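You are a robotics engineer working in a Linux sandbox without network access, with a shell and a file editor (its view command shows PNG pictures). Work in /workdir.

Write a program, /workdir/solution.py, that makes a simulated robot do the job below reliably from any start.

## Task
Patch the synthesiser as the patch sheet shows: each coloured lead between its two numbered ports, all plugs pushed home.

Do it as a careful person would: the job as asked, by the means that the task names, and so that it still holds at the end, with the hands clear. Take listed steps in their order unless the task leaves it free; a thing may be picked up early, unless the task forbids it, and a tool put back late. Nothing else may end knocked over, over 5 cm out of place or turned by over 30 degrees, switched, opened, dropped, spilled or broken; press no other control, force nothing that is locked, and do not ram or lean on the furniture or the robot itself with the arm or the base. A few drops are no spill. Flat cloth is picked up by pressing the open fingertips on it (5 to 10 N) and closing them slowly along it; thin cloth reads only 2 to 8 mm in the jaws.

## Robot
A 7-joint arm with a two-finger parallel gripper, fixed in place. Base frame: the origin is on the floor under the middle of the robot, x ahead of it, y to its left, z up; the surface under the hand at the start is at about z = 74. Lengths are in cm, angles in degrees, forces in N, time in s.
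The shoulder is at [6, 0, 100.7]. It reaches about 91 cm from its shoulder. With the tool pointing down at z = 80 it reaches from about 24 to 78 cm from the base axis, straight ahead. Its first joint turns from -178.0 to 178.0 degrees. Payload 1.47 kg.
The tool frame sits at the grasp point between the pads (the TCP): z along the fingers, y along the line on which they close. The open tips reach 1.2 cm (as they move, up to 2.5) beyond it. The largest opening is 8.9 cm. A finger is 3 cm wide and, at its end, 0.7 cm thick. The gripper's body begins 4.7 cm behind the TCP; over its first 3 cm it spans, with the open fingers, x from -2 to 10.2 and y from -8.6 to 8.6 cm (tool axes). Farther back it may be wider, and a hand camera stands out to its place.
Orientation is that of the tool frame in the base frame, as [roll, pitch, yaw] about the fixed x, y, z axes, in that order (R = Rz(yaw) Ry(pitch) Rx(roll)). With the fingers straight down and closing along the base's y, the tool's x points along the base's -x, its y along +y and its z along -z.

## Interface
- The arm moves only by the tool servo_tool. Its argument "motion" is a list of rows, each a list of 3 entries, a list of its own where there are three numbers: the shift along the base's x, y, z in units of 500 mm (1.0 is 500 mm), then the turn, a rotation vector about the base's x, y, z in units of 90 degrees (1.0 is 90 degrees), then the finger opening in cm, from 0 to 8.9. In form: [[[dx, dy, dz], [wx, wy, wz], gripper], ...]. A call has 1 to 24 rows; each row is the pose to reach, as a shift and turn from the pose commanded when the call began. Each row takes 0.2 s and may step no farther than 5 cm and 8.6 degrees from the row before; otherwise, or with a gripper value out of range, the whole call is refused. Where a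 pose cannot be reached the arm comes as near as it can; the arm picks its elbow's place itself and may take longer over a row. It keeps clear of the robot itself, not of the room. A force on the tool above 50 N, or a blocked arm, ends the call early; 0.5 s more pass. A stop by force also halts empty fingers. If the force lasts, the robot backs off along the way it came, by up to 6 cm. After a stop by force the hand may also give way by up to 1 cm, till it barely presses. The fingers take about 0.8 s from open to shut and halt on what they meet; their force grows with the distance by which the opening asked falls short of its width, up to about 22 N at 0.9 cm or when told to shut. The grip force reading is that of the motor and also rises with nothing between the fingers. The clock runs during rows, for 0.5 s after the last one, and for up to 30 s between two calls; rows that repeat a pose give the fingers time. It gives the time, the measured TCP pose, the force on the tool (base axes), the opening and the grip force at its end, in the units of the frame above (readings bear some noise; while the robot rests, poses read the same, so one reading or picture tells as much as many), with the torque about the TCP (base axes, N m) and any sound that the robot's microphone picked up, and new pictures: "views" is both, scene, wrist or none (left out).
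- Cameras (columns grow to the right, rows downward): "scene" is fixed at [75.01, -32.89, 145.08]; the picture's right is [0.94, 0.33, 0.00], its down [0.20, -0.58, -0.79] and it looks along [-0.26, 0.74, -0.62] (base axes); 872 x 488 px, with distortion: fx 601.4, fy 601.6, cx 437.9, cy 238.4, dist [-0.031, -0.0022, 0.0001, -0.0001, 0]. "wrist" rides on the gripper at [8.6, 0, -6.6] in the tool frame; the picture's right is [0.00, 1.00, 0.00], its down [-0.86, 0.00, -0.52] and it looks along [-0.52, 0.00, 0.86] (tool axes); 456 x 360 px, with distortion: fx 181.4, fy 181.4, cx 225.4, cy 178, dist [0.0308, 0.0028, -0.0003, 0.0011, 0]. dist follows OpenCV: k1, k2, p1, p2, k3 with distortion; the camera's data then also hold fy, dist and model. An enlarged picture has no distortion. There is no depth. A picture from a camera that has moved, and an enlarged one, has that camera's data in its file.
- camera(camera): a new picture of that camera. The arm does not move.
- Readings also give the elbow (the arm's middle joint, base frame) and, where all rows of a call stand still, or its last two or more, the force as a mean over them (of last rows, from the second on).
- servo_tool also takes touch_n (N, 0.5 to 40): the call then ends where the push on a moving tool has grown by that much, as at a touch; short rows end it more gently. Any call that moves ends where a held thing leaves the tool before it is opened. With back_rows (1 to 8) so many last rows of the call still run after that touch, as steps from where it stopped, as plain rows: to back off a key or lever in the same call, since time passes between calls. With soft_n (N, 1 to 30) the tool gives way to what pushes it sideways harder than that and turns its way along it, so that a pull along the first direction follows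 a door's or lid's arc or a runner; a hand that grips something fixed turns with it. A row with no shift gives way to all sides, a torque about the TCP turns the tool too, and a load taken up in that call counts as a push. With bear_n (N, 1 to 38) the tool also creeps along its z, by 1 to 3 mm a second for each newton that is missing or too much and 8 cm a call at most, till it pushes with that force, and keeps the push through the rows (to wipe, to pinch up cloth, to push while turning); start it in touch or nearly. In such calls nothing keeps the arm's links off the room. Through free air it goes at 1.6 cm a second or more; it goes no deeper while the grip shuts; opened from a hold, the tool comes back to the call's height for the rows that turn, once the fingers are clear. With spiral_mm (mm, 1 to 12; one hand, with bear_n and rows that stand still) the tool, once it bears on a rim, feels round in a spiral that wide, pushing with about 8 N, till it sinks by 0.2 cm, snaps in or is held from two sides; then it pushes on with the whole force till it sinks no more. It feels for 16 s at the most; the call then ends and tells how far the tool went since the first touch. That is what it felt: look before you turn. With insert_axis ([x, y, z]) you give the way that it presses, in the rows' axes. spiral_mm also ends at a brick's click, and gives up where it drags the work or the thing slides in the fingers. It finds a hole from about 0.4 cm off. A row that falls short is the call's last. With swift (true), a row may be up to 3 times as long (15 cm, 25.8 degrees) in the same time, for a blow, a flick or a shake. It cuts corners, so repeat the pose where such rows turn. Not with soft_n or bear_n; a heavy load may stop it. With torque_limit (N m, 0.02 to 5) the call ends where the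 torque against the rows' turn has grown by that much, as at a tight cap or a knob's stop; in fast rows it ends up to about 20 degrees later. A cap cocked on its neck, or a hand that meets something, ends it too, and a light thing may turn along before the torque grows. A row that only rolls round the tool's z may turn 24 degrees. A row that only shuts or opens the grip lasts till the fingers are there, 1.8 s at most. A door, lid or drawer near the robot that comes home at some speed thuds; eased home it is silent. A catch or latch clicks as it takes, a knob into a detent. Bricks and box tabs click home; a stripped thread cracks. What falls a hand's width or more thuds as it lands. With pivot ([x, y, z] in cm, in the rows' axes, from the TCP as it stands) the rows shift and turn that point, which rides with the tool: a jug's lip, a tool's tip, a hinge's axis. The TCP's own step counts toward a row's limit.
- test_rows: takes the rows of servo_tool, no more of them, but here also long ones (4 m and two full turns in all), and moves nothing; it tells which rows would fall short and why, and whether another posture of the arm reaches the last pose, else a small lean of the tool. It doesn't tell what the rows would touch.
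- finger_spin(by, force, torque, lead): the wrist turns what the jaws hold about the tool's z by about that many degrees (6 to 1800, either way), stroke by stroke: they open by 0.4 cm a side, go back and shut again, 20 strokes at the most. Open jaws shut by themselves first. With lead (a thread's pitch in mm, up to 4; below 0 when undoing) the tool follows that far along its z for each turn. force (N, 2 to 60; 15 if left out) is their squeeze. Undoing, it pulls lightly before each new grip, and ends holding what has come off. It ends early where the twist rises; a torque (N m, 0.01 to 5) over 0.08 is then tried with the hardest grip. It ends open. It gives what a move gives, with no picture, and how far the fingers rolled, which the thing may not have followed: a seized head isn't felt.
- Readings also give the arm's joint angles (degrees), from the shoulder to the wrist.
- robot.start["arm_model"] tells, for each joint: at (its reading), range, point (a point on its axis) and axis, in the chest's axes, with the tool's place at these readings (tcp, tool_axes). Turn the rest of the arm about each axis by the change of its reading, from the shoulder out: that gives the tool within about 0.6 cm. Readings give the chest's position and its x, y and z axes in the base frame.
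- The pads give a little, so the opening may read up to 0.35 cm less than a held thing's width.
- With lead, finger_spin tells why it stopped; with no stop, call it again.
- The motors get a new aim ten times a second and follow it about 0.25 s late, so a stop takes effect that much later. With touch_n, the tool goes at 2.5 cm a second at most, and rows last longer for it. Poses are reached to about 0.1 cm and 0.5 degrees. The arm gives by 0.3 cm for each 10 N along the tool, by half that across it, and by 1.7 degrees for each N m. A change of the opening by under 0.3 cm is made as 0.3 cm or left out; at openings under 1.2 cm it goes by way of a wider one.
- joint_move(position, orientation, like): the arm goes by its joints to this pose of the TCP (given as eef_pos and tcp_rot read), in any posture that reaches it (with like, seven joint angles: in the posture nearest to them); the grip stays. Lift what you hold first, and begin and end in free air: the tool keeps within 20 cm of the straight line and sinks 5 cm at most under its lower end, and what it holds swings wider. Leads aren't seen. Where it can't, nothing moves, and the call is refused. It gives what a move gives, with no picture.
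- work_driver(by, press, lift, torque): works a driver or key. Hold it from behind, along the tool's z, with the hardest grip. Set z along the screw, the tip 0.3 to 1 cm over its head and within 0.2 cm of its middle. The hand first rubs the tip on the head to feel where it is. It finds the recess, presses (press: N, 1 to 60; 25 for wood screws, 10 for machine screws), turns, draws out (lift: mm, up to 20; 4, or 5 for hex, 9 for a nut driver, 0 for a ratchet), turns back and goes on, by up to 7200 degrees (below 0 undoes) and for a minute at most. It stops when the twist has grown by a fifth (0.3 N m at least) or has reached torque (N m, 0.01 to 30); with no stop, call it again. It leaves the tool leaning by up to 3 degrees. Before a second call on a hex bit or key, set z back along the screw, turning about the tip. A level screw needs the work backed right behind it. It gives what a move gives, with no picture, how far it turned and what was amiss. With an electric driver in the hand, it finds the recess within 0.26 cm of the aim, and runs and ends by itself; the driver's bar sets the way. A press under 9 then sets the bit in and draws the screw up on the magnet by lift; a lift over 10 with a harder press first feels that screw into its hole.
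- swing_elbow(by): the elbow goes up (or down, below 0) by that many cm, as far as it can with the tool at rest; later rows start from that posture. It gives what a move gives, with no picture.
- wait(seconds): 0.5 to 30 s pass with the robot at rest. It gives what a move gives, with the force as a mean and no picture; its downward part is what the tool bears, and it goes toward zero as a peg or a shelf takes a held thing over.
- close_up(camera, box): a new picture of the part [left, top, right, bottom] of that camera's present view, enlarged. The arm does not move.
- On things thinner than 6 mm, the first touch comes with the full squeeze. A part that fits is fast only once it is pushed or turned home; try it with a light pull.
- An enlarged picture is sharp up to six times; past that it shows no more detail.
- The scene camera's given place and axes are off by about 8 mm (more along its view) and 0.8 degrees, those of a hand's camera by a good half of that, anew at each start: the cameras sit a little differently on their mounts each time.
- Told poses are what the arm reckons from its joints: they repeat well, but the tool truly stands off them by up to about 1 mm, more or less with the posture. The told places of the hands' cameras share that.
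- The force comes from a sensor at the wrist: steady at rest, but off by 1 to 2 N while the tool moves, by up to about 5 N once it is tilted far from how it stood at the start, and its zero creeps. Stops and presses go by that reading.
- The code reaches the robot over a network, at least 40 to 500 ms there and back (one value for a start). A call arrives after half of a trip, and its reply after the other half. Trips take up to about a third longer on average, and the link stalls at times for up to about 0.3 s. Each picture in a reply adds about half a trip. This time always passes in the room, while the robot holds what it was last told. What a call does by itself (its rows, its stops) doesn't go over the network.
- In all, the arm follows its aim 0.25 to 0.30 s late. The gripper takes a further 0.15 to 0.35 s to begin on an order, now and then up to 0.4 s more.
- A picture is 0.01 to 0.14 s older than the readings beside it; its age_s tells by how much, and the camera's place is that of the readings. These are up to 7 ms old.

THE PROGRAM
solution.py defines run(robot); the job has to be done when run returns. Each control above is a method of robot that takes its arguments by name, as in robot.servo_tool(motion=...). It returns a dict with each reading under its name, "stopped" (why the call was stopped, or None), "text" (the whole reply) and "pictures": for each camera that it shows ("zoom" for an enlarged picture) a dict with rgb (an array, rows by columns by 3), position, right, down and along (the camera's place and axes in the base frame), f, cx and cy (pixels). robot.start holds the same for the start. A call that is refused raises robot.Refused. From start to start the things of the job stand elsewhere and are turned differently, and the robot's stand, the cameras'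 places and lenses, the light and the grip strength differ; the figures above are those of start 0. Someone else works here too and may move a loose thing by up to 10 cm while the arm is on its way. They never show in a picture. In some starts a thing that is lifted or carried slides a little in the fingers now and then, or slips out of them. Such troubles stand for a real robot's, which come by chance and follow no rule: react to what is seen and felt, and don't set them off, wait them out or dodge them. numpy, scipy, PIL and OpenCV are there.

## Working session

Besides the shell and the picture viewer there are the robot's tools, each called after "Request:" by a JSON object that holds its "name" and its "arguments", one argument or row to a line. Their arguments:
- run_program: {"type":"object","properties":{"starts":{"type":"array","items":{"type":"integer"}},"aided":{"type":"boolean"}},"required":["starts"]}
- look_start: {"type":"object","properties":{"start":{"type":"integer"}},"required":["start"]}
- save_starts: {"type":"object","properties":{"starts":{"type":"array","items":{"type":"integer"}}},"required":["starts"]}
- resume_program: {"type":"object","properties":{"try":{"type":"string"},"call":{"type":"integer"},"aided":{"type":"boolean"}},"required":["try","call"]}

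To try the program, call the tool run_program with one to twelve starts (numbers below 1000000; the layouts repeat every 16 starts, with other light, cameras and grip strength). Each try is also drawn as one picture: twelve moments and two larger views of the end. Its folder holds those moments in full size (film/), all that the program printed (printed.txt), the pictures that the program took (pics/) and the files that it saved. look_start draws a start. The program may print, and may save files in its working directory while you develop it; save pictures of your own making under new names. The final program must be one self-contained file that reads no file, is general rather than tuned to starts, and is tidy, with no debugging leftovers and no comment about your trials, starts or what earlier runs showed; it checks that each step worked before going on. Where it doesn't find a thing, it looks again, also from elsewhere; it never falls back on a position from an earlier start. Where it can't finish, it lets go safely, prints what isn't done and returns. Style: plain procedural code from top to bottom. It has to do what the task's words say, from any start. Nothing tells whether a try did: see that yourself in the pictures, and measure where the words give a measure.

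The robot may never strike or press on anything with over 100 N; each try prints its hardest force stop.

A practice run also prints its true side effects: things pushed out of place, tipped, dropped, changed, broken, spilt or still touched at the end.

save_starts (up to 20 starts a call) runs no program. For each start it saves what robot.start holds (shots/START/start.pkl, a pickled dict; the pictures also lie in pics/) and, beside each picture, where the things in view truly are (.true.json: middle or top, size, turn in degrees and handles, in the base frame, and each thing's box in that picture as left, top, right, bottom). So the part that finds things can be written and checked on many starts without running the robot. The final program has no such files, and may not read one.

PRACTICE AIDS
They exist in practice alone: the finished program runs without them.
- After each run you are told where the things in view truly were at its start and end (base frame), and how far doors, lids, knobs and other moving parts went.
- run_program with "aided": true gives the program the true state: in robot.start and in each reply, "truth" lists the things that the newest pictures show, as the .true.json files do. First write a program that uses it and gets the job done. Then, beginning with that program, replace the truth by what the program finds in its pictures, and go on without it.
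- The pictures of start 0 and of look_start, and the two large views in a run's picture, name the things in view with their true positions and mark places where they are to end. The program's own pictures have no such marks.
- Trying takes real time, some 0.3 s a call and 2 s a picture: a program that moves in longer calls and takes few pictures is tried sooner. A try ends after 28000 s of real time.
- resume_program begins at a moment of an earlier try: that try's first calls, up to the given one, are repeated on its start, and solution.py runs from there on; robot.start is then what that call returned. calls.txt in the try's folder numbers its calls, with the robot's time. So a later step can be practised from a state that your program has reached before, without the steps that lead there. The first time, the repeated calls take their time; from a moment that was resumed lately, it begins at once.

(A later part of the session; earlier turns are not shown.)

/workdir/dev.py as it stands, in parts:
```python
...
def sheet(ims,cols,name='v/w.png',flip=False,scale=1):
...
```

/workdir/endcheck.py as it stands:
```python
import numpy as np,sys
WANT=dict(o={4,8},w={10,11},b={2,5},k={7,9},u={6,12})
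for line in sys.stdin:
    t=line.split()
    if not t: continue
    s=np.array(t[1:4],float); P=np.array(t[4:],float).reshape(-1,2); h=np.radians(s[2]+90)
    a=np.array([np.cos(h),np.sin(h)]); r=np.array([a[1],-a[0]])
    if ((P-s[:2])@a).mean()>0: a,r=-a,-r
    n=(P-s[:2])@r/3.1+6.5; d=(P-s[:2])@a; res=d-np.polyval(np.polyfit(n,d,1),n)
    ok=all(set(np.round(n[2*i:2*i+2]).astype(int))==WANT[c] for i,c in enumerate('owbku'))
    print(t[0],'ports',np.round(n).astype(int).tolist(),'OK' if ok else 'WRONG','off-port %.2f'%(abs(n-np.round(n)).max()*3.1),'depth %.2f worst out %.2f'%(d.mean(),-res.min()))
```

Request:
{"name": "run_program", "arguments": {
  "starts": [50000,61235,70004,81925,90006,100007,200008,300009,400011,500012,600013,700015],
  "aided": false
}}

```text
start 50000: the program ran to its end; ended at 1026 s after 655 calls; force stops 0; side effects: none; picture: runs/019_start50000/film.png
truly, at the start (base frame, cm): orange synth lead middle [61.2, 13.5, 74.7]; orange synth plug middle [70.2, 18.9, 74.9], turned 131.0 degrees; orange synth plug middle [67.8, 21.7, 74.9], turned 131.0 degrees; white synth lead middle [56.3, 19.0, 74.7]; white synth plug middle [65.3, 24.4, 74.9], turned 131.0 degrees; white synth plug middle [62.9, 27.2, 74.9], turned 131.0 degrees; blue synth lead middle [51.4, 24.6, 74.7]; blue synth plug middle [60.5, 30.0, 74.9], turned 131.0 degrees; blue synth plug middle [58.0, 32.8, 74.9], turned 131.0 degrees; pink synth lead middle [46.5, 30.2, 74.7]; pink synth plug middle [55.6, 35.6, 74.9], turned 131.0 degrees; pink synth plug middle [53.2, 38.4, 74.9], turned 131.0 degrees; purple synth lead middle [41.7, 35.8, 74.7]; purple synth plug middle [50.7, 41.2, 74.9], turned 131.0 degrees; purple synth plug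 middle [48.3, 44.0, 74.9], turned 131.0 degrees
truly, at the end (base frame, cm): orange synth lead middle [56.9, 31.9, 76.5]; orange synth plug middle [65.2, 34.3, 77.6], turned 135.0 degrees; orange synth plug middle [56.4, 43.0, 77.6], turned -44.0 degrees; white synth lead middle [61.7, 25.8, 76.2]; white synth plug middle [71.8, 27.8, 77.6], turned 135.0 degrees; white synth plug middle [69.6, 29.9, 77.6], turned 135.0 degrees; blue synth lead middle [52.0, 35.8, 76.4]; blue synth plug middle [58.6, 40.8, 77.6], turned 136.0 degrees; blue synth plug middle [51.9, 47.4, 77.6], turned 135.0 degrees; pink synth lead middle [57.7, 27.5, 75.6]; pink synth plug middle [67.4, 32.1, 77.6], turned 135.0 degrees; pink synth plug middle [63.0, 36.5, 77.6], turned 135.0 degrees; purple synth lead middle [60.6, 26.6, 76.1]; purple synth plug middle [74.0, 25.6, 77.6], turned 135.0 degrees; purple synth plug middle [60.8, 38.6, 77.6], turned 136.0 degrees; patchable synthesiser middle [67.6, 43.3, 77.9], turned -45.0 degrees
All leads are patched and all plugs are home.

start 61235: the program ran to its end; ended at 1179 s after 723 calls; force stops 0; side effects: none; picture: runs/019_start61235/film.png
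truly, at the start (base frame, cm): orange synth lead middle [44.3, 36.8, 74.7]; orange synth plug middle [46.2, 47.2, 74.9], turned 180.0 degrees; orange synth plug middle [42.5, 47.2, 74.9], turned 180.0 degrees; white synth lead middle [36.9, 36.8, 74.7]; white synth plug middle [38.8, 47.2, 74.9], turned 180.0 degrees; white synth plug middle [35.1, 47.2, 74.9], turned 180.0 degrees; blue synth lead middle [29.5, 36.8, 74.7]; blue synth plug middle [31.4, 47.2, 74.9], turned 180.0 degrees; blue synth plug middle [27.7, 47.2, 74.9], turned 180.0 degrees; pink synth lead middle [22.1, 36.8, 74.7]; pink synth plug middle [24.0, 47.2, 74.9], turned 180.0 degrees; pink synth plug middle [20.3, 47.2, 74.9], turned 180.0 degrees; purple synth lead middle [14.7, 36.8, 74.7]; purple synth plug middle [16.6, 47.2, 74.9], turned 180.0 degrees; purple synth plug middle [12.9, 47.2, 74.9], turned 180.0 degrees; lead board middle [29.5, 39.5, 74.2], turned 180.0 degrees
truly, at the end (base frame, cm): orange synth lead middle [19.4, 52.3, 76.2]; orange synth plug middle [14.1, 60.9, 77.6], turned 180.0 degrees; orange synth plug middle [26.4, 60.7, 77.6], turned 179.0 degrees; white synth lead middle [33.3, 50.4, 76.0]; white synth plug middle [35.7, 60.6, 77.6], turned 179.0 degrees; white synth plug middle [32.6, 60.6, 77.6], turned 179.0 degrees; blue synth lead middle [12.2, 52.0, 75.9]; blue synth plug middle [7.9, 61.0, 77.6], turned 179.0 degrees; blue synth plug middle [17.1, 60.9, 77.6], turned 179.0 degrees; pink synth lead middle [26.6, 50.5, 75.9]; pink synth plug middle [29.5, 60.7, 77.6], turned 179.0 degrees; pink synth plug middle [23.3, 60.8, 77.6], turned 179.0 degrees; purple synth lead middle [29.3, 51.4, 76.3]; purple synth plug middle [38.8, 60.5, 77.6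], turned 179.0 degrees; purple synth plug middle [20.2, 60.8, 77.6], turned 179.0 degrees; patchable synthesiser middle [21.9, 68.9, 77.9], turned -1.0 degrees
All leads are patched and all plugs are home.

start 70004: the program ran to its end; ended at 1056 s after 600 calls; force stops 0; side effects: none; picture: runs/019_start70004/film.png
truly, at the start (base frame, cm): orange synth lead middle [53.8, 5.3, 74.7]; orange synth plug middle [62.5, 11.3, 74.9], turned 135.0 degrees; orange synth plug middle [59.9, 14.0, 74.9], turned 135.0 degrees; white synth lead middle [48.6, 10.5, 74.7]; white synth plug middle [57.2, 16.6, 74.9], turned 135.0 degrees; white synth plug middle [54.6, 19.2, 74.9], turned 135.0 degrees; blue synth lead middle [43.3, 15.8, 74.7]; blue synth plug middle [52.0, 21.8, 74.9], turned 135.0 degrees; blue synth plug middle [49.4, 24.4, 74.9], turned 135.0 degrees; pink synth lead middle [38.1, 21.0, 74.7]; pink synth plug middle [46.8, 27.0, 74.9], turned 135.0 degrees; pink synth plug middle [44.2, 29.7, 74.9], turned 135.0 degrees; purple synth lead middle [32.9, 26.3, 74.7]; purple synth plug middle [41.5, 32.3, 74.9], turned 135.0 degrees; purple synth plug middle [38.9, 34.9, 74.9], turned 135.0 degrees; lead board middle [45.3, 17.7, 74.2], turned 135.0 degrees
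truly, at the end (base frame, cm): orange synth lead middle [42.0, 32.0, 76.2]; orange synth plug middle [45.6, 42.1, 77.6], turned 126.0 degrees; orange synth plug middle [52.7, 32.0, 77.6], turned 125.0 degrees; white synth lead middle [48.4, 20.3, 76.0]; white synth plug middle [58.0, 24.4, 77.6], turned 125.0 degrees; white synth plug middle [56.2, 26.9, 77.6], turned 125.0 degrees; blue synth lead middle [37.3, 38.1, 75.8]; blue synth plug middle [42.1, 47.2, 77.6], turned 125.0 degrees; blue synth plug middle [47.4, 39.6, 77.6], turned 125.0 degrees; pink synth lead middle [44.5, 26.0, 75.8]; pink synth plug middle [54.5, 29.4, 77.6], turned 125.0 degrees; pink synth plug middle [50.9, 34.5, 77.6], turned 125.0 degrees; purple synth lead middle [46.9, 24.2, 76.3]; purple synth plug middle [59.8, 21.8, 77.6], turned 125.0 degrees; purple synth plug middle [49.2, 37.1, 77.6], turned 125.0 degrees; lead board middle [45.3, 17.7, 74.2], turned 135.0 degrees
All leads are patched and all plugs are home.

start 81925: the program ran to its end; ended at 1031 s after 647 calls; force stops 0; side effects: none; picture: runs/019_start81925/film.png
truly, at the start (base frame, cm): orange synth lead middle [60.9, -1.7, 74.7]; orange synth plug middle [69.5, 4.3, 74.9], turned 135.0 degrees; orange synth plug middle [66.9, 6.9, 74.9], turned 135.0 degrees; white synth lead middle [55.7, 3.4, 74.7]; white synth plug middle [64.3, 9.5, 74.9], turned 135.0 degrees; white synth plug middle [61.7, 12.1, 74.9], turned 135.0 degrees; blue synth lead middle [50.4, 8.7, 74.7]; blue synth plug middle [59.1, 14.7, 74.9], turned 135.0 degrees; blue synth plug middle [56.5, 17.4, 74.9], turned 135.0 degrees; pink synth lead middle [45.2, 14.0, 74.7]; pink synth plug middle [53.8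, 20.0, 74.9], turned 135.0 degrees; pink synth plug middle [51.2, 22.6, 74.9], turned 135.0 degrees; purple synth lead middle [40.0, 19.2, 74.7]; purple synth plug middle [48.6, 25.2, 74.9], turned 135.0 degrees; purple synth plug middle [46.0, 27.8, 74.9], turned 135.0 degrees; lead board middle [52.3, 10.6, 74.2], turned 135.0 degrees
truly, at the end (base frame, cm): orange synth lead middle [51.8, 19.1, 76.3]; orange synth plug middle [52.6, 29.4, 77.6], turned 143.0 degrees; orange synth plug middle [62.5, 21.9, 77.6], turned 143.0 degrees; white synth lead middle [62.4, 9.1, 75.9]; white synth plug middle [69.9, 16.2, 77.6], turned 143.0 degrees; white synth plug middle [67.4, 18.1, 77.6], turned 143.0 degrees; blue synth lead middle [47.8, 21.3, 75.8]; blue synth plug middle [55.1, 27.5, 77.6], turned 143.0 degrees; blue synth plug middle [47.7, 33.1, 77.6], turned 143.0 degrees; pink synth lead middle [56.4, 13.7, 75.9]; pink synth plug middle [64.9, 20.0, 77.6], turned 143.0 degrees; pink synth plug middle [60.0, 23.7, 77.6], turned 143.0 degrees; purple synth lead middle [58.7, 13.5, 76.4]; purple synth plug middle [72.3, 14.4, 77.6], turned 143.0 degrees; purple synth plug middle [57.5, 25.6, 77.6], turned 143.0 degrees; patchable synthesiser middle [63.7, 31.1, 77.9], turned -37.0 degrees
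All leads are patched and all plugs are home.

start 90006: the program ran to its end; ended at 1308 s after 744 calls; force stops 0; side effects: none; picture: runs/019_start90006/film.png
truly, at the start (base frame, cm): orange synth lead middle [60.9, 12.4, 74.7]; orange synth plug middle [69.5, 18.4, 74.9], turned 135.0 degrees; orange synth plug middle [66.9, 21.0, 74.9], turned 135.0 degrees; white synth lead middle [55.7, 17.6, 74.7]; white synth plug middle [64.3, 23.7, 74.9], turned 135.0 degrees; white synth plug middle [61.7, 26.3, 74.9], turned 135.0 degrees; blue synth lead middle [50.4, 22.9, 74.7]; blue synth plug middle [59.1, 28.9, 74.9], turned 135.0 degrees; blue synth plug middle [56.5, 31.5, 74.9], turned 135.0 degrees; pink synth lead middle [45.2, 28.1, 74.7]; pink synth plug middle [53.8, 34.1, 74.9], turned 135.0 degrees; pink synth plug middle [51.2, 36.7, 74.9], turned 135.0 degrees; purple synth lead middle [40.0, 33.3, 74.7]; purple synth plug middle [48.6, 39.4, 74.9], turned 135.0 degrees; purple synth plug middle [46.0, 42.0, 74.9], turned 135.0 degrees
truly, at the end (base frame, cm): orange synth lead middle [52.6, 37.0, 76.2]; orange synth plug middle [56.0, 47.1, 77.6], turned 128.0 degrees; orange synth plug middle [63.6, 37.3, 77.6], turned 128.0 degrees; white synth lead middle [59.8, 25.6, 76.0]; white synth plug middle [69.3, 29.9, 77.6], turned 128.0 degrees; white synth plug middle [67.4, 32.4, 77.6], turned 128.0 degrees; blue synth lead middle [49.8, 40.1, 76.1]; blue synth plug middle [57.9, 44.6, 77.6], turned 128.0 degrees; blue synth plug middle [52.1, 52.0, 77.6], turned 128.0 degrees; pink synth lead middle [55.5, 31.0, 75.9]; pink synth plug middle [65.5, 34.8, 77.6], turned 128.0 degrees; pink synth plug middle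 [61.7, 39.7, 77.6], turned 128.0 degrees; purple synth lead middle [58.2, 29.1, 76.4]; purple synth plug middle [71.1, 27.5, 77.6], turned 128.0 degrees; purple synth plug middle [59.7, 42.2, 77.6], turned 128.0 degrees; patchable synthesiser middle [67.1, 45.9, 77.9], turned -52.0 degrees
All leads are patched and all plugs are home.

start 100007: the program ran to its end; ended at 1298 s after 710 calls; force stops 0; side effects: none; picture: runs/019_start100007/film.png
truly, at the start (base frame, cm): orange synth lead middle [60.9, -1.7, 74.7]; orange synth plug middle [69.5, 4.3, 74.9], turned 135.0 degrees; orange synth plug middle [66.9, 6.9, 74.9], turned 135.0 degrees; white synth lead middle [55.7, 3.4, 74.7]; white synth plug middle [64.3, 9.5, 74.9], turned 135.0 degrees; white synth plug middle [61.7, 12.1, 74.9], turned 135.0 degrees; blue synth lead middle [50.4, 8.7, 74.7]; blue synth plug middle [59.1, 14.7, 74.9], turned 135.0 degrees; blue synth plug middle [56.5, 17.4, 74.9], turned 135.0 degrees; pink synth lead middle [45.2, 14.0, 74.7]; pink synth plug middle [53.8, 20.0, 74.9], turned 135.0 degrees; pink synth plug middle [51.2, 22.6, 74.9], turned 135.0 degrees; purple synth lead middle [40.0, 19.2, 74.7]; purple synth plug middle [48.6, 25.2, 74.9], turned 135.0 degrees; purple synth plug middle [46.0, 27.8, 74.9], turned 135.0 degrees
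truly, at the end (base frame, cm): orange synth lead middle [54.9, 26.7, 76.3]; orange synth plug middle [57.0, 36.7, 77.6], turned 136.0 degrees; orange synth plug middle [65.7, 27.9, 77.6], turned 135.0 degrees; white synth lead middle [63.7, 15.5, 76.0]; white synth plug middle [72.3, 21.3, 77.6], turned 135.0 degrees; white synth plug middle [70.1, 23.5, 77.6], turned 135.0 degrees; blue synth lead middle [49.9, 30.9, 75.9]; blue synth plug middle [52.6, 41.1, 77.6], turned 135.0 degrees; blue synth plug middle [59.2, 34.5, 77.6], turned 135.0 degrees; pink synth lead middle [58.5, 20.7, 75.9]; pink synth plug middle [67.9, 25.7, 77.6], turned 135.0 degrees; pink synth plug middle [63.5, 30.1, 77.6], turned 135.0 degrees; purple synth lead middle [61.3, 19.3, 76.3]; purple synth plug middle [74.5, 19.2, 77.6], turned 135.0 degrees; purple synth plug middle [61.4, 32.3, 77.6], turned 135.0 degrees; patchable synthesiser middle [68.2, 36.9, 77.9], turned -45.0 degrees
All leads are patched and all plugs are home.

start 200008: the program ran to its end; ended at 1029 s after 636 calls; force stops 0; side effects: none; picture: runs/019_start200008/film.png
truly, at the start (base frame, cm): orange synth lead middle [31.9, -39.3, 74.7]; orange synth plug middle [42.2, -41.1, 74.9], turned 90.0 degrees; orange synth plug middle [42.2, -37.4, 74.9], turned 90.0 degrees; white synth lead middle [31.8, -31.9, 74.7]; white synth plug middle [42.2, -33.7, 74.9], turned 90.0 degrees; white synth plug middle [42.2, -30.0, 74.9], turned 90.0 degrees; blue synth lead middle [31.8, -24.5, 74.7]; blue synth plug middle [42.2, -26.3, 74.9], turned 90.0 degrees; blue synth plug middle [42.2, -22.6, 74.9], turned 90.0 degrees; pink synth lead middle [31.8, -17.1, 74.7]; pink synth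 plug middle [42.2, -18.9, 74.9], turned 90.0 degrees; pink synth plug middle [42.2, -15.2, 74.9], turned 90.0 degrees; purple synth lead middle [31.8, -9.7, 74.7]; purple synth plug middle [42.2, -11.5, 74.9], turned 90.0 degrees; purple synth plug middle [42.2, -7.8, 74.9], turned 90.0 degrees; lead board middle [34.5, -24.5, 74.2], turned 90.0 degrees
truly, at the end (base frame, cm): orange synth lead middle [44.6, -21.8, 76.5]; orange synth plug middle [50.5, -13.0, 77.6], turned 105.0 degrees; orange synth plug middle [53.7, -25.0, 77.6], turned 105.0 degrees; white synth lead middle [45.7, -34.5, 76.0]; white synth plug middle [56.1, -34.0, 77.6], turned 105.0 degrees; white synth plug middle [55.3, -31.0, 77.6], turned 105.0 degrees; blue synth lead middle [45.0, -18.0, 76.3]; blue synth plug middle [51.3, -16.0, 77.6], turned 105.0 degrees; blue synth plug middle [48.9, -7.1, 77.6], turned 105.0 degrees; pink synth lead middle [44.3, -28.6, 75.8]; pink synth plug middle [54.5, -28.0, 77.6], turned 105.0 degrees; pink synth plug middle [52.9, -22.0, 77.6], turned 105.0 degrees; purple synth lead middle [45.5, -29.2, 76.2]; purple synth plug middle [56.9, -37.0, 77.6], turned 105.0 degrees; purple synth plug middle [52.1, -19.0, 77.6], turned 105.0 degrees; patchable synthesiser middle [60.3, -18.4, 77.9], turned -75.0 degrees
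All leads are patched and all plugs are home.

start 300009: the program ran to its end; ended at 1222 s after 727 calls; force stops 0; side effects: none; picture: runs/019_start300009/film.png
truly, at the start (base frame, cm): orange synth lead middle [60.9, 5.3, 74.7]; orange synth plug middle [69.5, 11.3, 74.9], turned 135.0 degrees; orange synth plug middle [66.9, 14.0, 74.9], turned 135.0 degrees; white synth lead middle [55.7, 10.5, 74.7]; white synth plug middle [64.3, 16.6, 74.9], turned 135.0 degrees; white synth plug middle [61.7, 19.2, 74.9], turned 135.0 degrees; blue synth lead middle [50.4, 15.8, 74.7]; blue synth plug middle [59.1, 21.8, 74.9], turned 135.0 degrees; blue synth plug middle [56.5, 24.4, 74.9], turned 135.0 degrees; pink synth lead middle [45.2, 21.0, 74.7]; pink synth plug middle [53.8, 27.0, 74.9], turned 135.0 degrees; pink synth plug middle [51.2, 29.7, 74.9], turned 135.0 degrees; purple synth lead middle [40.0, 26.3, 74.7]; purple synth plug middle [48.6, 32.3, 74.9], turned 135.0 degrees; purple synth plug middle [46.0, 34.9, 74.9], turned 135.0 degrees; lead board middle [52.3, 17.7, 74.2], turned 135.0 degrees
truly, at the end (base frame, cm): orange synth lead middle [53.1, 31.9, 76.6]; orange synth plug middle [64.2, 32.8, 77.6], turned 152.0 degrees; orange synth plug middle [53.3, 38.6, 77.6], turned -29.0 degrees; white synth lead middle [66.7, 20.0, 76.0]; white synth plug middle [72.5, 28.5, 77.6], turned 152.0 degrees; white synth plug middle [69.7, 29.9, 77.6], turned 152.0 degrees; blue synth lead middle [49.6, 29.8, 75.9]; blue synth plug middle [56.0, 37.1, 77.6], turned 152.0 degrees; blue synth plug middle [47.8, 41.5, 77.6], turned 152.0 degrees; pink synth lead middle [59.5, 23.8, 76.0]; pink synth plug middle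 [67.0, 31.4, 77.6], turned 152.0 degrees; pink synth plug middle [61.5, 34.3, 77.6], turned 152.0 degrees; purple synth lead middle [61.9, 24.0, 76.5]; purple synth plug middle [75.2, 27.1, 77.6], turned 152.0 degrees; purple synth plug middle [58.8, 35.7, 77.6], turned 152.0 degrees; patchable synthesiser middle [63.9, 42.2, 77.9], turned -28.0 degrees
All leads are patched and all plugs are home.

start 400011: the program ran to its end; ended at 1226 s after 649 calls; force stops 0; side effects: none; picture: runs/019_start400011/film.png
truly, at the start (base frame, cm): orange synth lead middle [60.9, -1.7, 74.7]; orange synth plug middle [69.5, 4.3, 74.9], turned 135.0 degrees; orange synth plug middle [66.9, 6.9, 74.9], turned 135.0 degrees; white synth lead middle [55.7, 3.4, 74.7]; white synth plug middle [64.3, 9.5, 74.9], turned 135.0 degrees; white synth plug middle [61.7, 12.1, 74.9], turned 135.0 degrees; blue synth lead middle [50.4, 8.7, 74.7]; blue synth plug middle [59.1, 14.7, 74.9], turned 135.0 degrees; blue synth plug middle [56.5, 17.4, 74.9], turned 135.0 degrees; pink synth lead middle [45.2, 14.0, 74.7]; pink synth plug middle [53.8, 20.0, 74.9], turned 135.0 degrees; pink synth plug middle [51.2, 22.6, 74.9], turned 135.0 degrees; purple synth lead middle [40.0, 19.2, 74.7]; purple synth plug middle [48.6, 25.2, 74.9], turned 135.0 degrees; purple synth plug middle [46.0, 27.8, 74.9], turned 135.0 degrees; lead board middle [52.3, 10.6, 74.2], turned 135.0 degrees
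truly, at the end (base frame, cm): orange synth lead middle [52.2, 24.5, 76.3]; orange synth plug middle [56.4, 34.3, 77.6], turned 123.0 degrees; orange synth plug middle [63.0, 23.8, 77.6], turned 122.0 degrees; white synth lead middle [57.7, 14.2, 76.0]; white synth plug middle [68.0, 15.9, 77.6], turned 122.0 degrees; white synth plug middle [66.3, 18.5, 77.6], turned 122.0 degrees; blue synth lead middle [48.1, 30.4, 75.9]; blue synth plug middle [53.1, 39.5, 77.6], turned 122.0 degrees; blue synth plug middle [58.1, 31.7, 77.6], turned 122.0 degrees; pink synth lead middle [54.3, 18.5, 75.9]; pink synth plug middle [64.7, 21.2, 77.6], turned 122.0 degrees; pink synth plug middle [61.4, 26.4, 77.6], turned 122.0 degrees; purple synth lead middle [56.8, 16.3, 76.3]; purple synth plug middle [69.6, 13.3, 77.6], turned 122.0 degrees; purple synth plug middle [59.7, 29.0, 77.6], turned 122.0 degrees; lead board middle [52.3, 10.6, 74.2], turned 135.0 degrees
All leads are patched and all plugs are home.

start 500012: the program ran to its end; ended at 946 s after 600 calls; force stops 0; side effects: none; picture: runs/019_start500012/film.png
truly, at the start (base frame, cm): orange synth lead middle [61.7, 5.7, 74.7]; orange synth plug middle [70.3, 11.7, 74.9], turned 135.0 degrees; orange synth plug middle [67.7, 14.3, 74.9], turned 135.0 degrees; white synth lead middle [56.4, 10.9, 74.7]; white synth plug middle [65.1, 16.9, 74.9], turned 135.0 degrees; white synth plug middle [62.5, 19.6, 74.9], turned 135.0 degrees; blue synth lead middle [51.2, 16.2, 74.7]; blue synth plug middle [59.9, 22.2, 74.9], turned 135.0 degrees; blue synth plug middle [57.3, 24.8, 74.9], turned 135.0 degrees; pink synth lead middle [46.0, 21.5, 74.7]; pink synth plug middle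 [54.7, 27.4, 74.9], turned 135.0 degrees; pink synth plug middle [52.1, 30.1, 74.9], turned 135.0 degrees; purple synth lead middle [40.8, 26.7, 74.7]; purple synth plug middle [49.5, 32.7, 74.9], turned 135.0 degrees; purple synth plug middle [46.9, 35.3, 74.9], turned 135.0 degrees
truly, at the end (base frame, cm): orange synth lead middle [50.3, 29.7, 76.2]; orange synth plug middle [52.7, 40.0, 77.6], turned 133.0 degrees; orange synth plug middle [61.1, 30.9, 77.6], turned 133.0 degrees; white synth lead middle [58.9, 18.3, 75.9]; white synth plug middle [67.5, 24.1, 77.6], turned 133.0 degrees; white synth plug middle [65.4, 26.3, 77.6], turned 133.0 degrees; blue synth lead middle [45.1, 34.8, 75.9]; blue synth plug middle [48.5, 44.5, 77.6], turned 133.0 degrees; blue synth plug middle [54.8, 37.7, 77.6], turned 133.0 degrees; pink synth lead middle [53.9, 23.7, 75.9]; pink synth plug middle [63.3, 28.6, 77.6], turned 133.0 degrees; pink synth plug middle [59.0, 33.2, 77.6], turned 133.0 degrees; purple synth lead middle [56.4, 22.5, 76.3]; purple synth plug middle [69.6, 21.8, 77.6], turned 133.0 degrees; purple synth plug middle [56.9, 35.4, 77.6], turned 133.0 degrees; lead board middle [53.1, 18.1, 74.2], turned 135.0 degrees
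All leads are patched and all plugs are home.

start 600013: the program ran to its end; ended at 1353 s after 702 calls; force stops 0; side effects: none; picture: runs/019_start600013/film.png
truly, at the start (base frame, cm): orange synth lead middle [58.5, 2.5, 74.7]; orange synth plug middle [67.0, 8.6, 74.9], turned 136.0 degrees; orange synth plug middle [64.4, 11.1, 74.9], turned 136.0 degrees; white synth lead middle [53.1, 7.6, 74.7]; white synth plug middle [61.7, 13.7, 74.9], turned 136.0 degrees; white synth plug middle [59.1, 16.3, 74.9], turned 136.0 degrees; blue synth lead middle [47.8, 12.8, 74.7]; blue synth plug middle [56.4, 18.9, 74.9], turned 136.0 degrees; blue synth plug middle [53.8, 21.5, 74.9], turned 136.0 degrees; pink synth lead middle [42.5, 18.0, 74.7]; pink synth plug middle [51.1, 24.1, 74.9], turned 136.0 degrees; pink synth plug middle [48.5, 26.7, 74.9], turned 136.0 degrees; purple synth lead middle [37.3, 23.1, 74.7]; purple synth plug middle [45.8, 29.3, 74.9], turned 136.0 degrees; purple synth plug middle [43.2, 31.8, 74.9], turned 136.0 degrees; patchable synthesiser middle [61.9, 37.8, 77.9], turned -39.0 degrees
truly, at the end (base frame, cm): orange synth lead middle [50.3, 26.6, 76.2]; orange synth plug middle [51.2, 36.7, 77.6], turned 142.0 degrees; orange synth plug middle [60.9, 29.1, 77.6], turned 141.0 degrees; white synth lead middle [60.1, 16.7, 75.9]; white synth plug middle [68.2, 23.3, 77.6], turned 142.0 degrees; white synth plug middle [65.8, 25.2, 77.6], turned 142.0 degrees; blue synth lead middle [44.4, 30.7, 75.8]; blue synth plug middle [46.3, 40.6, 77.6], turned 142.0 degrees; blue synth plug middle [53.6, 34.8, 77.6], turned 141.0 degrees; pink synth lead middle [54.6, 21.0, 75.9]; pink synth plug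 middle [63.3, 27.1, 77.6], turned 142.0 degrees; pink synth plug middle [58.5, 31.0, 77.6], turned 142.0 degrees; purple synth lead middle [57.6, 19.8, 76.4]; purple synth plug middle [70.6, 21.4, 77.6], turned 142.0 degrees; purple synth plug middle [56.0, 32.9, 77.6], turned 141.0 degrees; patchable synthesiser middle [62.3, 38.3, 77.9], turned -38.0 degrees
All leads are patched and all plugs are home.

start 700015: the program ran to its end; ended at 1430 s after 941 calls; force stops 0; side effects: none; picture: runs/019_start700015/film.png
truly, at the start (base frame, cm): orange synth lead middle [33.5, 32.3, 74.7]; orange synth plug middle [43.9, 30.8, 74.9], turned 92.0 degrees; orange synth plug middle [43.7, 34.4, 74.9], turned 92.0 degrees; white synth lead middle [33.2, 39.6, 74.7]; white synth plug middle [43.6, 38.2, 74.9], turned 92.0 degrees; white synth plug middle [43.5, 41.8, 74.9], turned 92.0 degrees; blue synth lead middle [33.0, 47.1, 74.7]; blue synth plug middle [43.4, 45.5, 74.9], turned 92.0 degrees; blue synth plug middle [43.3, 49.2, 74.9], turned 92.0 degrees; pink synth lead middle [32.7, 54.5, 74.7]; pink synth plug middle [43.1, 52.9, 74.9], turned 92.0 degrees; pink synth plug middle [43.0, 56.6, 74.9], turned 92.0 degrees; purple synth lead middle [32.5, 61.9, 74.7]; purple synth plug middle [42.9, 60.3, 74.9], turned 92.0 degrees; purple synth plug middle [42.8, 64.0, 74.9], turned 92.0 degrees; red tour t-shirt middle [80.0, 14.9, 78.1], its own corners (two of the hem, then the upper outer ends) [[93.6, 10.6, 74.2], [80.0, 13.1, 74.1], [88.6, 22.6, 74.3], [87.0, 7.1, 74.1]], the middle of its top edge [66.1, 15.8, 74.9], 13% lying open
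truly, at the end (base frame, cm): orange synth lead middle [41.0, 51.2, 76.6]; orange synth plug middle [49.6, 45.3, 77.6], turned 94.0 degrees; orange synth plug middle [48.7, 57.7, 77.6], turned -85.0 degrees; white synth lead middle [40.0, 38.4, 75.9]; white synth plug middle [50.2, 36.0, 77.6], turned 94.0 degrees; white synth plug middle [50.0, 39.1, 77.6], turned 94.0 degrees; blue synth lead middle [41.1, 54.4, 75.8]; blue synth plug middle [48.9, 54.6, 77.6], turned 94.0 degrees; blue synth plug middle [48.3, 63.9, 77.6], turned 94.0 degrees; pink synth lead middle [39.5, 45.5, 75.8]; pink synth plug middle [49.8, 42.2, 77.6], turned 94.0 degrees; pink synth plug middle [49.4, 48.4, 77.6], turned 94.0 degrees; purple synth lead middle [41.8, 44.2, 76.4]; purple synth plug middle [49.1, 51.5, 77.6], turned 94.0 degrees; purple synth plug middle [50.4, 33.0, 77.6], turned 93.0 degrees; patchable synthesiser middle [57.3, 50.5, 77.9], turned -86.0 degrees
All leads are patched and all plugs are home.
```

```bash
cd /workdir && python3 endcheck.py <<'E'
50000 67.6 43.3 -45 65.2 34.3 56.4 43.0 71.8 27.8 69.6 29.9 58.6 40.8 51.9 47.4 67.4 32.1 63.0 36.5 74.0 25.6 60.8 38.6
61235 21.9 68.9 -1 14.1 60.9 26.4 60.7 35.7 60.6 32.6 60.6 7.9 61.0 17.1 60.9 29.5 60.7 23.3 60.8 38.8 60.5 20.2 60.8
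81925 63.7 31.1 -37 52.6 29.4 62.5 21.9 69.9 16.2 67.4 18.1 55.1 27.5 47.7 33.1 64.9 20.0 60.0 23.7 72.3 14.4 57.5 25.6
90006 67.1 45.9 -52 56.0 47.1 63.6 37.3 69.3 29.9 67.4 32.4 57.9 44.6 52.1 52.0 65.5 34.8 61.7 39.7 71.1 27.5 59.7 42.2
100007 68.2 36.9 -45 57.0 36.7 65.7 27.9 72.3 21.3 70.1 23.5 52.6 41.1 59.2 34.5 67.9 25.7 63.5 30.1 74.5 19.2 61.4 32.3
200008 60.3 -18.4 -75 50.5 -13.0 53.7 -25.0 56.1 -34.0 55.3 -31.0 51.3 -16.0 48.9 -7.1 54.5 -28.0 52.9 -22.0 56.9 -37.0 52.1 -19.0
300009 63.9 42.2 -28 64.2 32.8 53.3 38.6 72.5 28.5 69.7 29.9 56.0 37.1 47.8 41.5 67.0 31.4 61.5 34.3 75.2 27.1 58.8 35.7
600013 62.3 38.3 -38 51.2 36.7 60.9 29.1 68.2 23.3 65.8 25.2 46.3 40.6 53.6 34.8 63.3 27.1 58.5 31.0 70.6 21.4 56.0 32.9
700015 57.3 50.5 -86 49.6 45.3 48.7 57.7 50.2 36.0 50.0 39.1 48.9 54.6 48.3 63.9 49.8 42.2 49.4 48.4 49.1 51.5 50.4 33.0
E
python3 - <<'E'
import numpy as np
D={70004:'45.6 42.1 52.7 32.0 58.0 24.4 56.2 26.9 42.1 47.2 47.4 39.6 54.5 29.4 50.9 34.5 59.8 21.8 49.2 37.1',
400011:'56.4 34.3 63.0 23.8 68.0 15.9 66.3 18.5 53.1 39.5 58.1 31.7 64.7 21.2 61.4 26.4 69.6 13.3 59.7 29.0',
500012:'52.7 40.0 61.1 30.9 67.5 24.1 65.4 26.3 48.5 44.5 54.8 37.7 63.3 28.6 59.0 33.2 69.6 21.8 56.9 35.4'}
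for s,t in D.items():
    P=np.array(t.split(),float).reshape(-1,2); c=P-P.mean(0); V=np.linalg.svd(c)[2]; n=c@V[0]/3.1
    if n[8]<0: n=-n
    print(s,np.round(n-n[8]+12,1).tolist(),'off line %.2f'%abs(c@V[1]).max())
E
ls runs/019_start700015 runs/019_start700015/film; head -c 900 runs/019_start700015/calls.txt; echo; cmp solution.py final_019.py && cmp solution.py runs/019_start700015/solution.py && echo same file
```

```text
50000 ports [8, 4, 11, 10, 5, 2, 9, 7, 12, 6] OK off-port 0.07 depth -8.08 worst out 0.03
61235 ports [4, 8, 11, 10, 2, 5, 9, 7, 12, 6] OK off-port 0.09 depth -8.10 worst out 0.03
81925 ports [4, 8, 11, 10, 5, 2, 9, 7, 12, 6] OK off-port 0.13 depth -8.11 worst out 0.04
90006 ports [4, 8, 11, 10, 5, 2, 9, 7, 12, 6] OK off-port 0.09 depth -8.08 worst out 0.05
100007 ports [4, 8, 11, 10, 2, 5, 9, 7, 12, 6] OK off-port 0.08 depth -8.10 worst out 0.04
200008 ports [4, 8, 11, 10, 5, 2, 9, 7, 12, 6] OK off-port 0.08 depth -8.08 worst out 0.02
300009 ports [8, 4, 11, 10, 5, 2, 9, 7, 12, 6] OK off-port 0.10 depth -8.12 worst out 0.05
600013 ports [4, 8, 11, 10, 2, 5, 9, 7, 12, 6] OK off-port 0.10 depth -8.14 worst out 0.05
700015 ports [8, 4, 11, 10, 5, 2, 9, 7, 6, 12] OK off-port 0.07 depth -8.07 worst out 0.04
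70004 [4.0, 8.0, 11.0, 10.0, 2.0, 5.0, 9.0, 7.0, 12.0, 6.0] off line 0.06
400011 [4.0, 8.0, 11.0, 10.0, 2.0, 5.0, 9.0, 7.0, 12.0, 6.0] off line 0.05
500012 [4.0, 8.0, 11.0, 10.0, 2.0, 5.0, 9.0, 7.0, 12.0, 6.0] off line 0.04
runs/019_start700015:
calls.txt
film
film.png
pics
printed.txt
solution.py

runs/019_start700015/film:
00_0s.png
01_50s.png
02_110s.png
03_157s.png
04_229s.png
05_326s.png
06_499s.png
07_690s.png
08_862s.png
09_1014s.png
10_1250s.png
11_1430s.png
1 2.7 s joint_move
2 5.1 s servo_tool
3 5.3 s camera
4 7.7 s test_rows
5 9.8 s servo_tool
6 9.9 s camera
7 10.0 s close_up
8 10.2 s test_rows
9 12.4 s servo_tool
10 12.5 s camera
11 12.6 s close_up
12 12.7 s test_rows
13 15.0 s servo_tool
14 15.1 s camera
15 15.2 s close_up
16 15.4 s test_rows
17 17.6 s servo_tool
18 17.7 s camera
19 17.8 s close_up
20 34.6 s servo_tool
21 34.7 s test_rows
22 37.3 s servo_tool
23 37.4 s camera
24 37.6 s close_up
25 37.8 s test_rows
26 40.3 s servo_tool
27 40.4 s camera
28 49.8 s test_rows
29 51.8 s servo_tool
30 51.9 s close_up
31 52.4 s test_rows
32 54.0 s servo_tool
33 54.1 s close_up
34 54.5 s test_rows
35 56.1 s servo_tool
36 56.2 s close_up
37 74.0 s test_rows
38 75.8 s servo_tool
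39 77.0 s servo_tool
40 79.5 s servo_tool
41 81.0 s servo_tool
42 84.2 s servo_tool
43 85.2 s servo_tool
44 87.4 s servo_tool
45 87.5 s close_up
46 90.4 s servo_tool
47 97
same file
```

```bash
cd /workdir && ls runs/019_start70004/pics | tail -14 | tr '\n' ' '; ls runs/019_start70004/pics | wc -l; for d in runs/019_*; do echo $d $(grep -c -v -E '^[0-9]+ [0-9.]+ s [a-z_]+$' $d/calls.txt) $(cat $d/printed.txt); done; grep -h -v -E '^[0-9]+ [0-9.]+ s [a-z_]+$' runs/019_*/calls.txt | cut -d' ' -f4- | cut -c1-90 | sort | uniq -c | sort -rn | head; cat > t75.py <<'E'
import glob,numpy as np,cv2,dev
from PIL import Image
ims=[]
for d in sorted(glob.glob('runs/019_*'),key=lambda d:int(d.split('start')[1])):
    f=sorted(glob.glob(d+'/pics/*wrist.png'),key=lambda f:int(f.split('/')[-1].split('_')[0]))[-1]
    im=np.ascontiguousarray(np.array(Image.open(f).convert('RGB'))[::-1,::-1][120:340,60:400])
    im=cv2.resize(im,None,fx=1.5,fy=1.5,interpolation=cv2.INTER_CUBIC); cv2.putText(im,d.split('start')[1]+' '+f.split('/')[-1],(4,18),0,0.55,(255,255,0),1); ims.append(im)
dev.sheet(ims,3)
E
python3 t75.py
```

```text
632_zoom.json 632_zoom.png 635_zoom.json 635_zoom.png 638_zoom.json 638_zoom.png 641_zoom.json 641_zoom.png 644_zoom.json 644_zoom.png 647_zoom.json 647_zoom.png 650_zoom.json 650_zoom.png 188
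runs/019_start100007 0 All leads are patched and all plugs are home.
runs/019_start200008 0 All leads are patched and all plugs are home.
runs/019_start300009 0 All leads are patched and all plugs are home.
runs/019_start400011 0 All leads are patched and all plugs are home.
runs/019_start50000 0 All leads are patched and all plugs are home.
runs/019_start500012 0 All leads are patched and all plugs are home.
runs/019_start600013 0 All leads are patched and all plugs are home.
runs/019_start61235 0 All leads are patched and all plugs are home.
runs/019_start700015 0 All leads are patched and all plugs are home.
runs/019_start70004 0 All leads are patched and all plugs are home.
runs/019_start81925 0 All leads are patched and all plugs are home.
runs/019_start90006 0 All leads are patched and all plugs are home.
```

View /workdir/v/w.png

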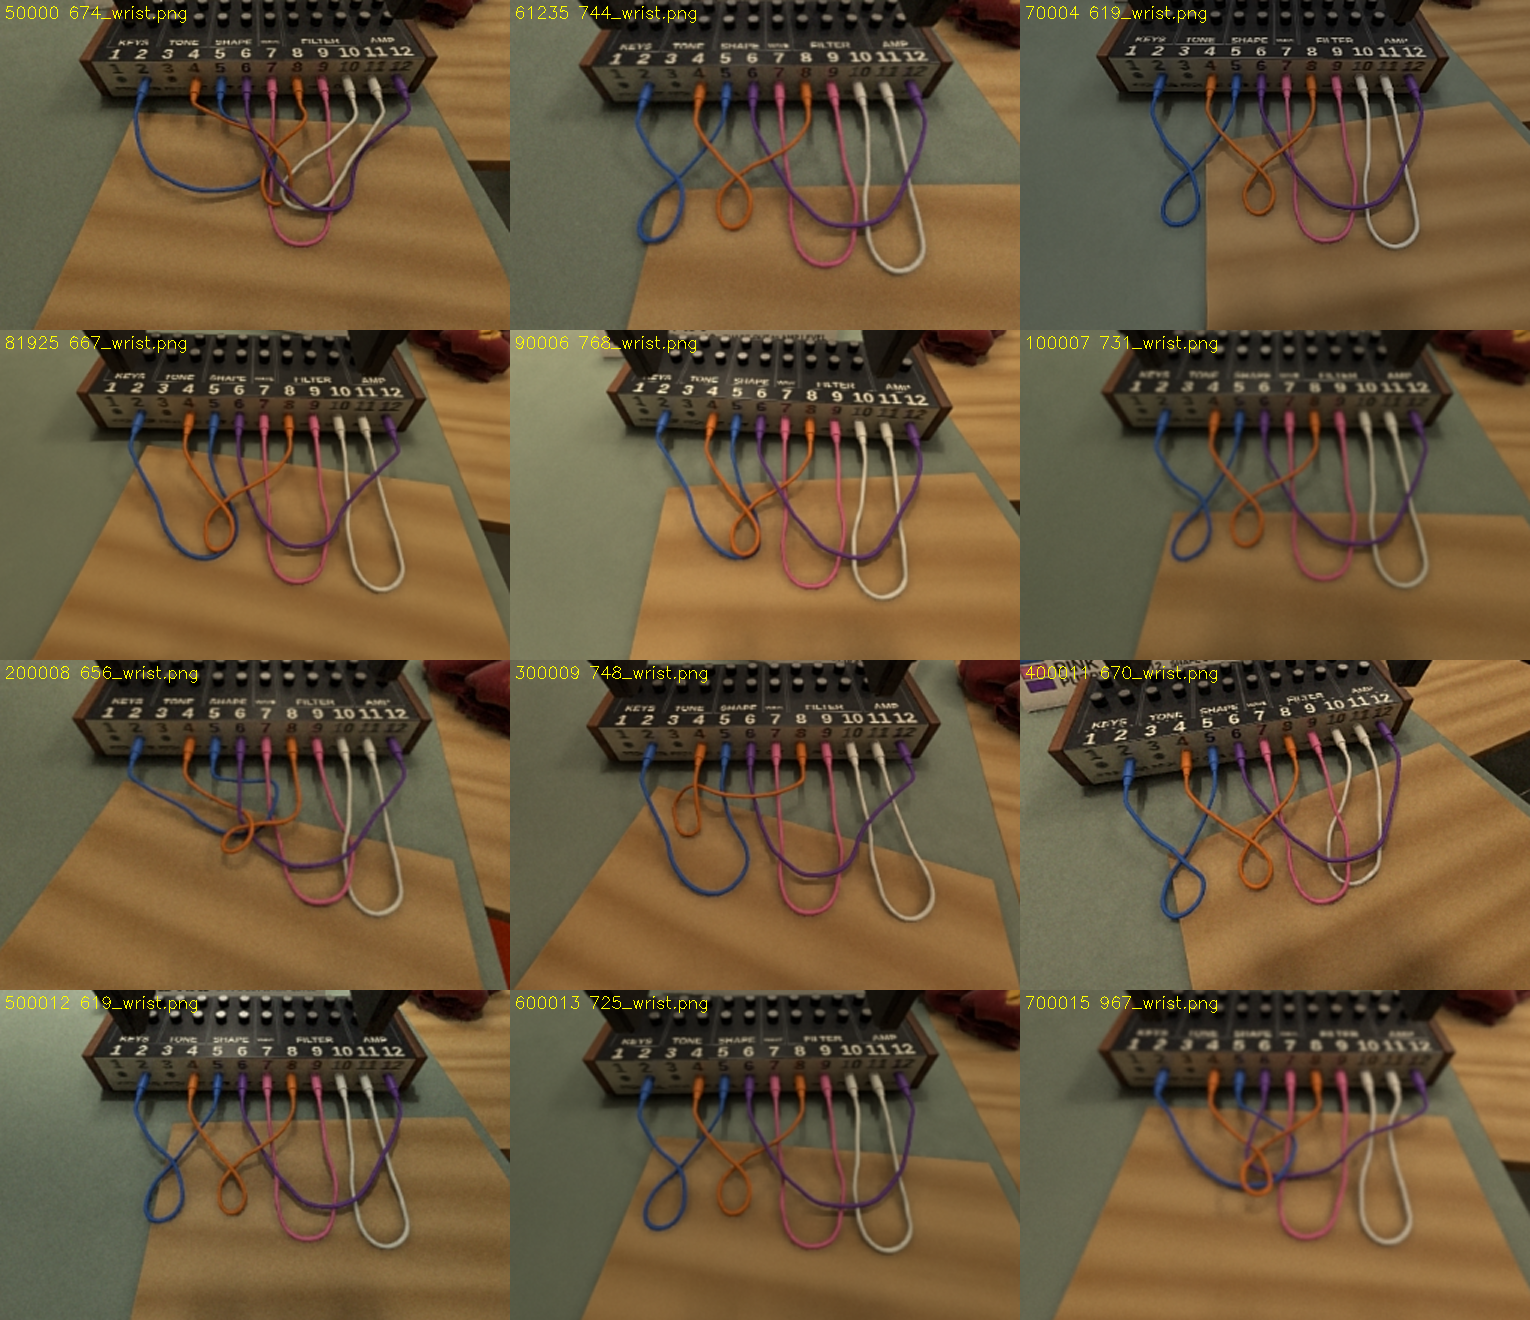

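View /workdir/runs/019_start700015/film.png

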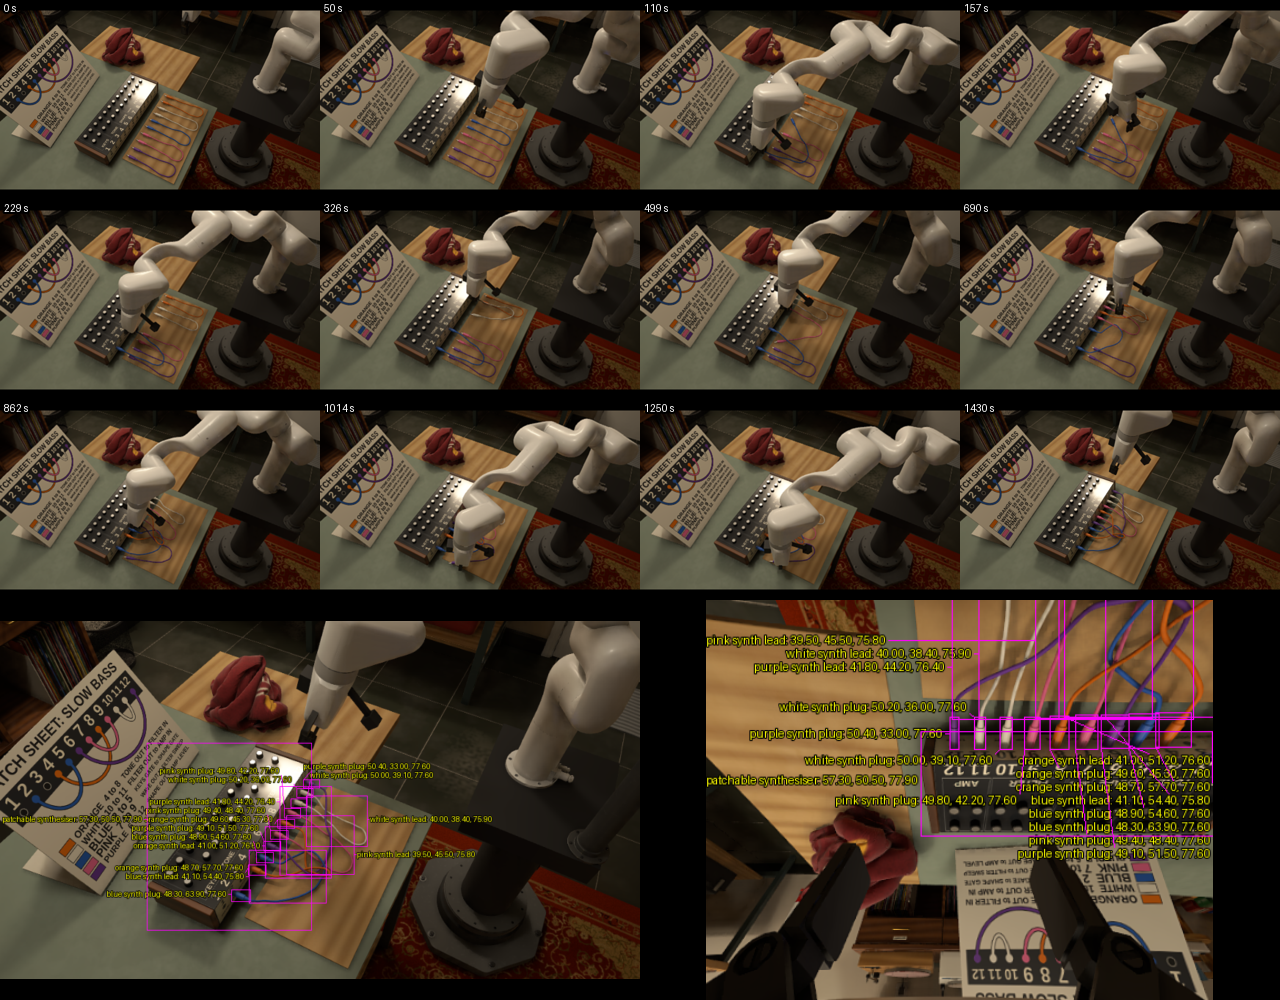

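```bash
cd /workdir && for d in runs/018_start206 runs/018_start193 runs/018_start194 runs/019_*; do echo $d cameras $(grep -c ' camera$' $d/calls.txt) closeups $(grep -c ' close_up$' $d/calls.txt); done; python3 -m py_compile solution.py && python3 lint.py && md5sum solution.py
```

```text
runs/018_start206 cameras 18 closeups 75
runs/018_start193 cameras 18 closeups 75
runs/018_start194 cameras 19 closeups 78
runs/019_start100007 cameras 22 closeups 90
runs/019_start200008 cameras 19 closeups 76
runs/019_start300009 cameras 22 closeups 93
runs/019_start400011 cameras 20 closeups 84
runs/019_start50000 cameras 19 closeups 81
runs/019_start500012 cameras 18 closeups 75
runs/019_start600013 cameras 22 closeups 93
runs/019_start61235 cameras 22 closeups 93
runs/019_start700015 cameras 27 closeups 117
runs/019_start70004 cameras 18 closeups 74
runs/019_start81925 cameras 19 closeups 81
runs/019_start90006 cameras 22 closeups 96
unused top: ['run']
1430 lines; end: 's are patched and all plugs are home.")\n'
6646fb14298b24c0565046c8399f8113  solution.py
```

```bash
cd /workdir && md5sum solution.py final_019.py && python3 -m py_compile solution.py && echo compiled && wc -l solution.py && grep -nE "open\(|truth|imwrite|pickle|np\.load|np\.save" solution.py | head
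```

```text
6646fb14298b24c0565046c8399f8113  solution.py
6646fb14298b24c0565046c8399f8113  final_019.py
compiled
1429 solution.py
```

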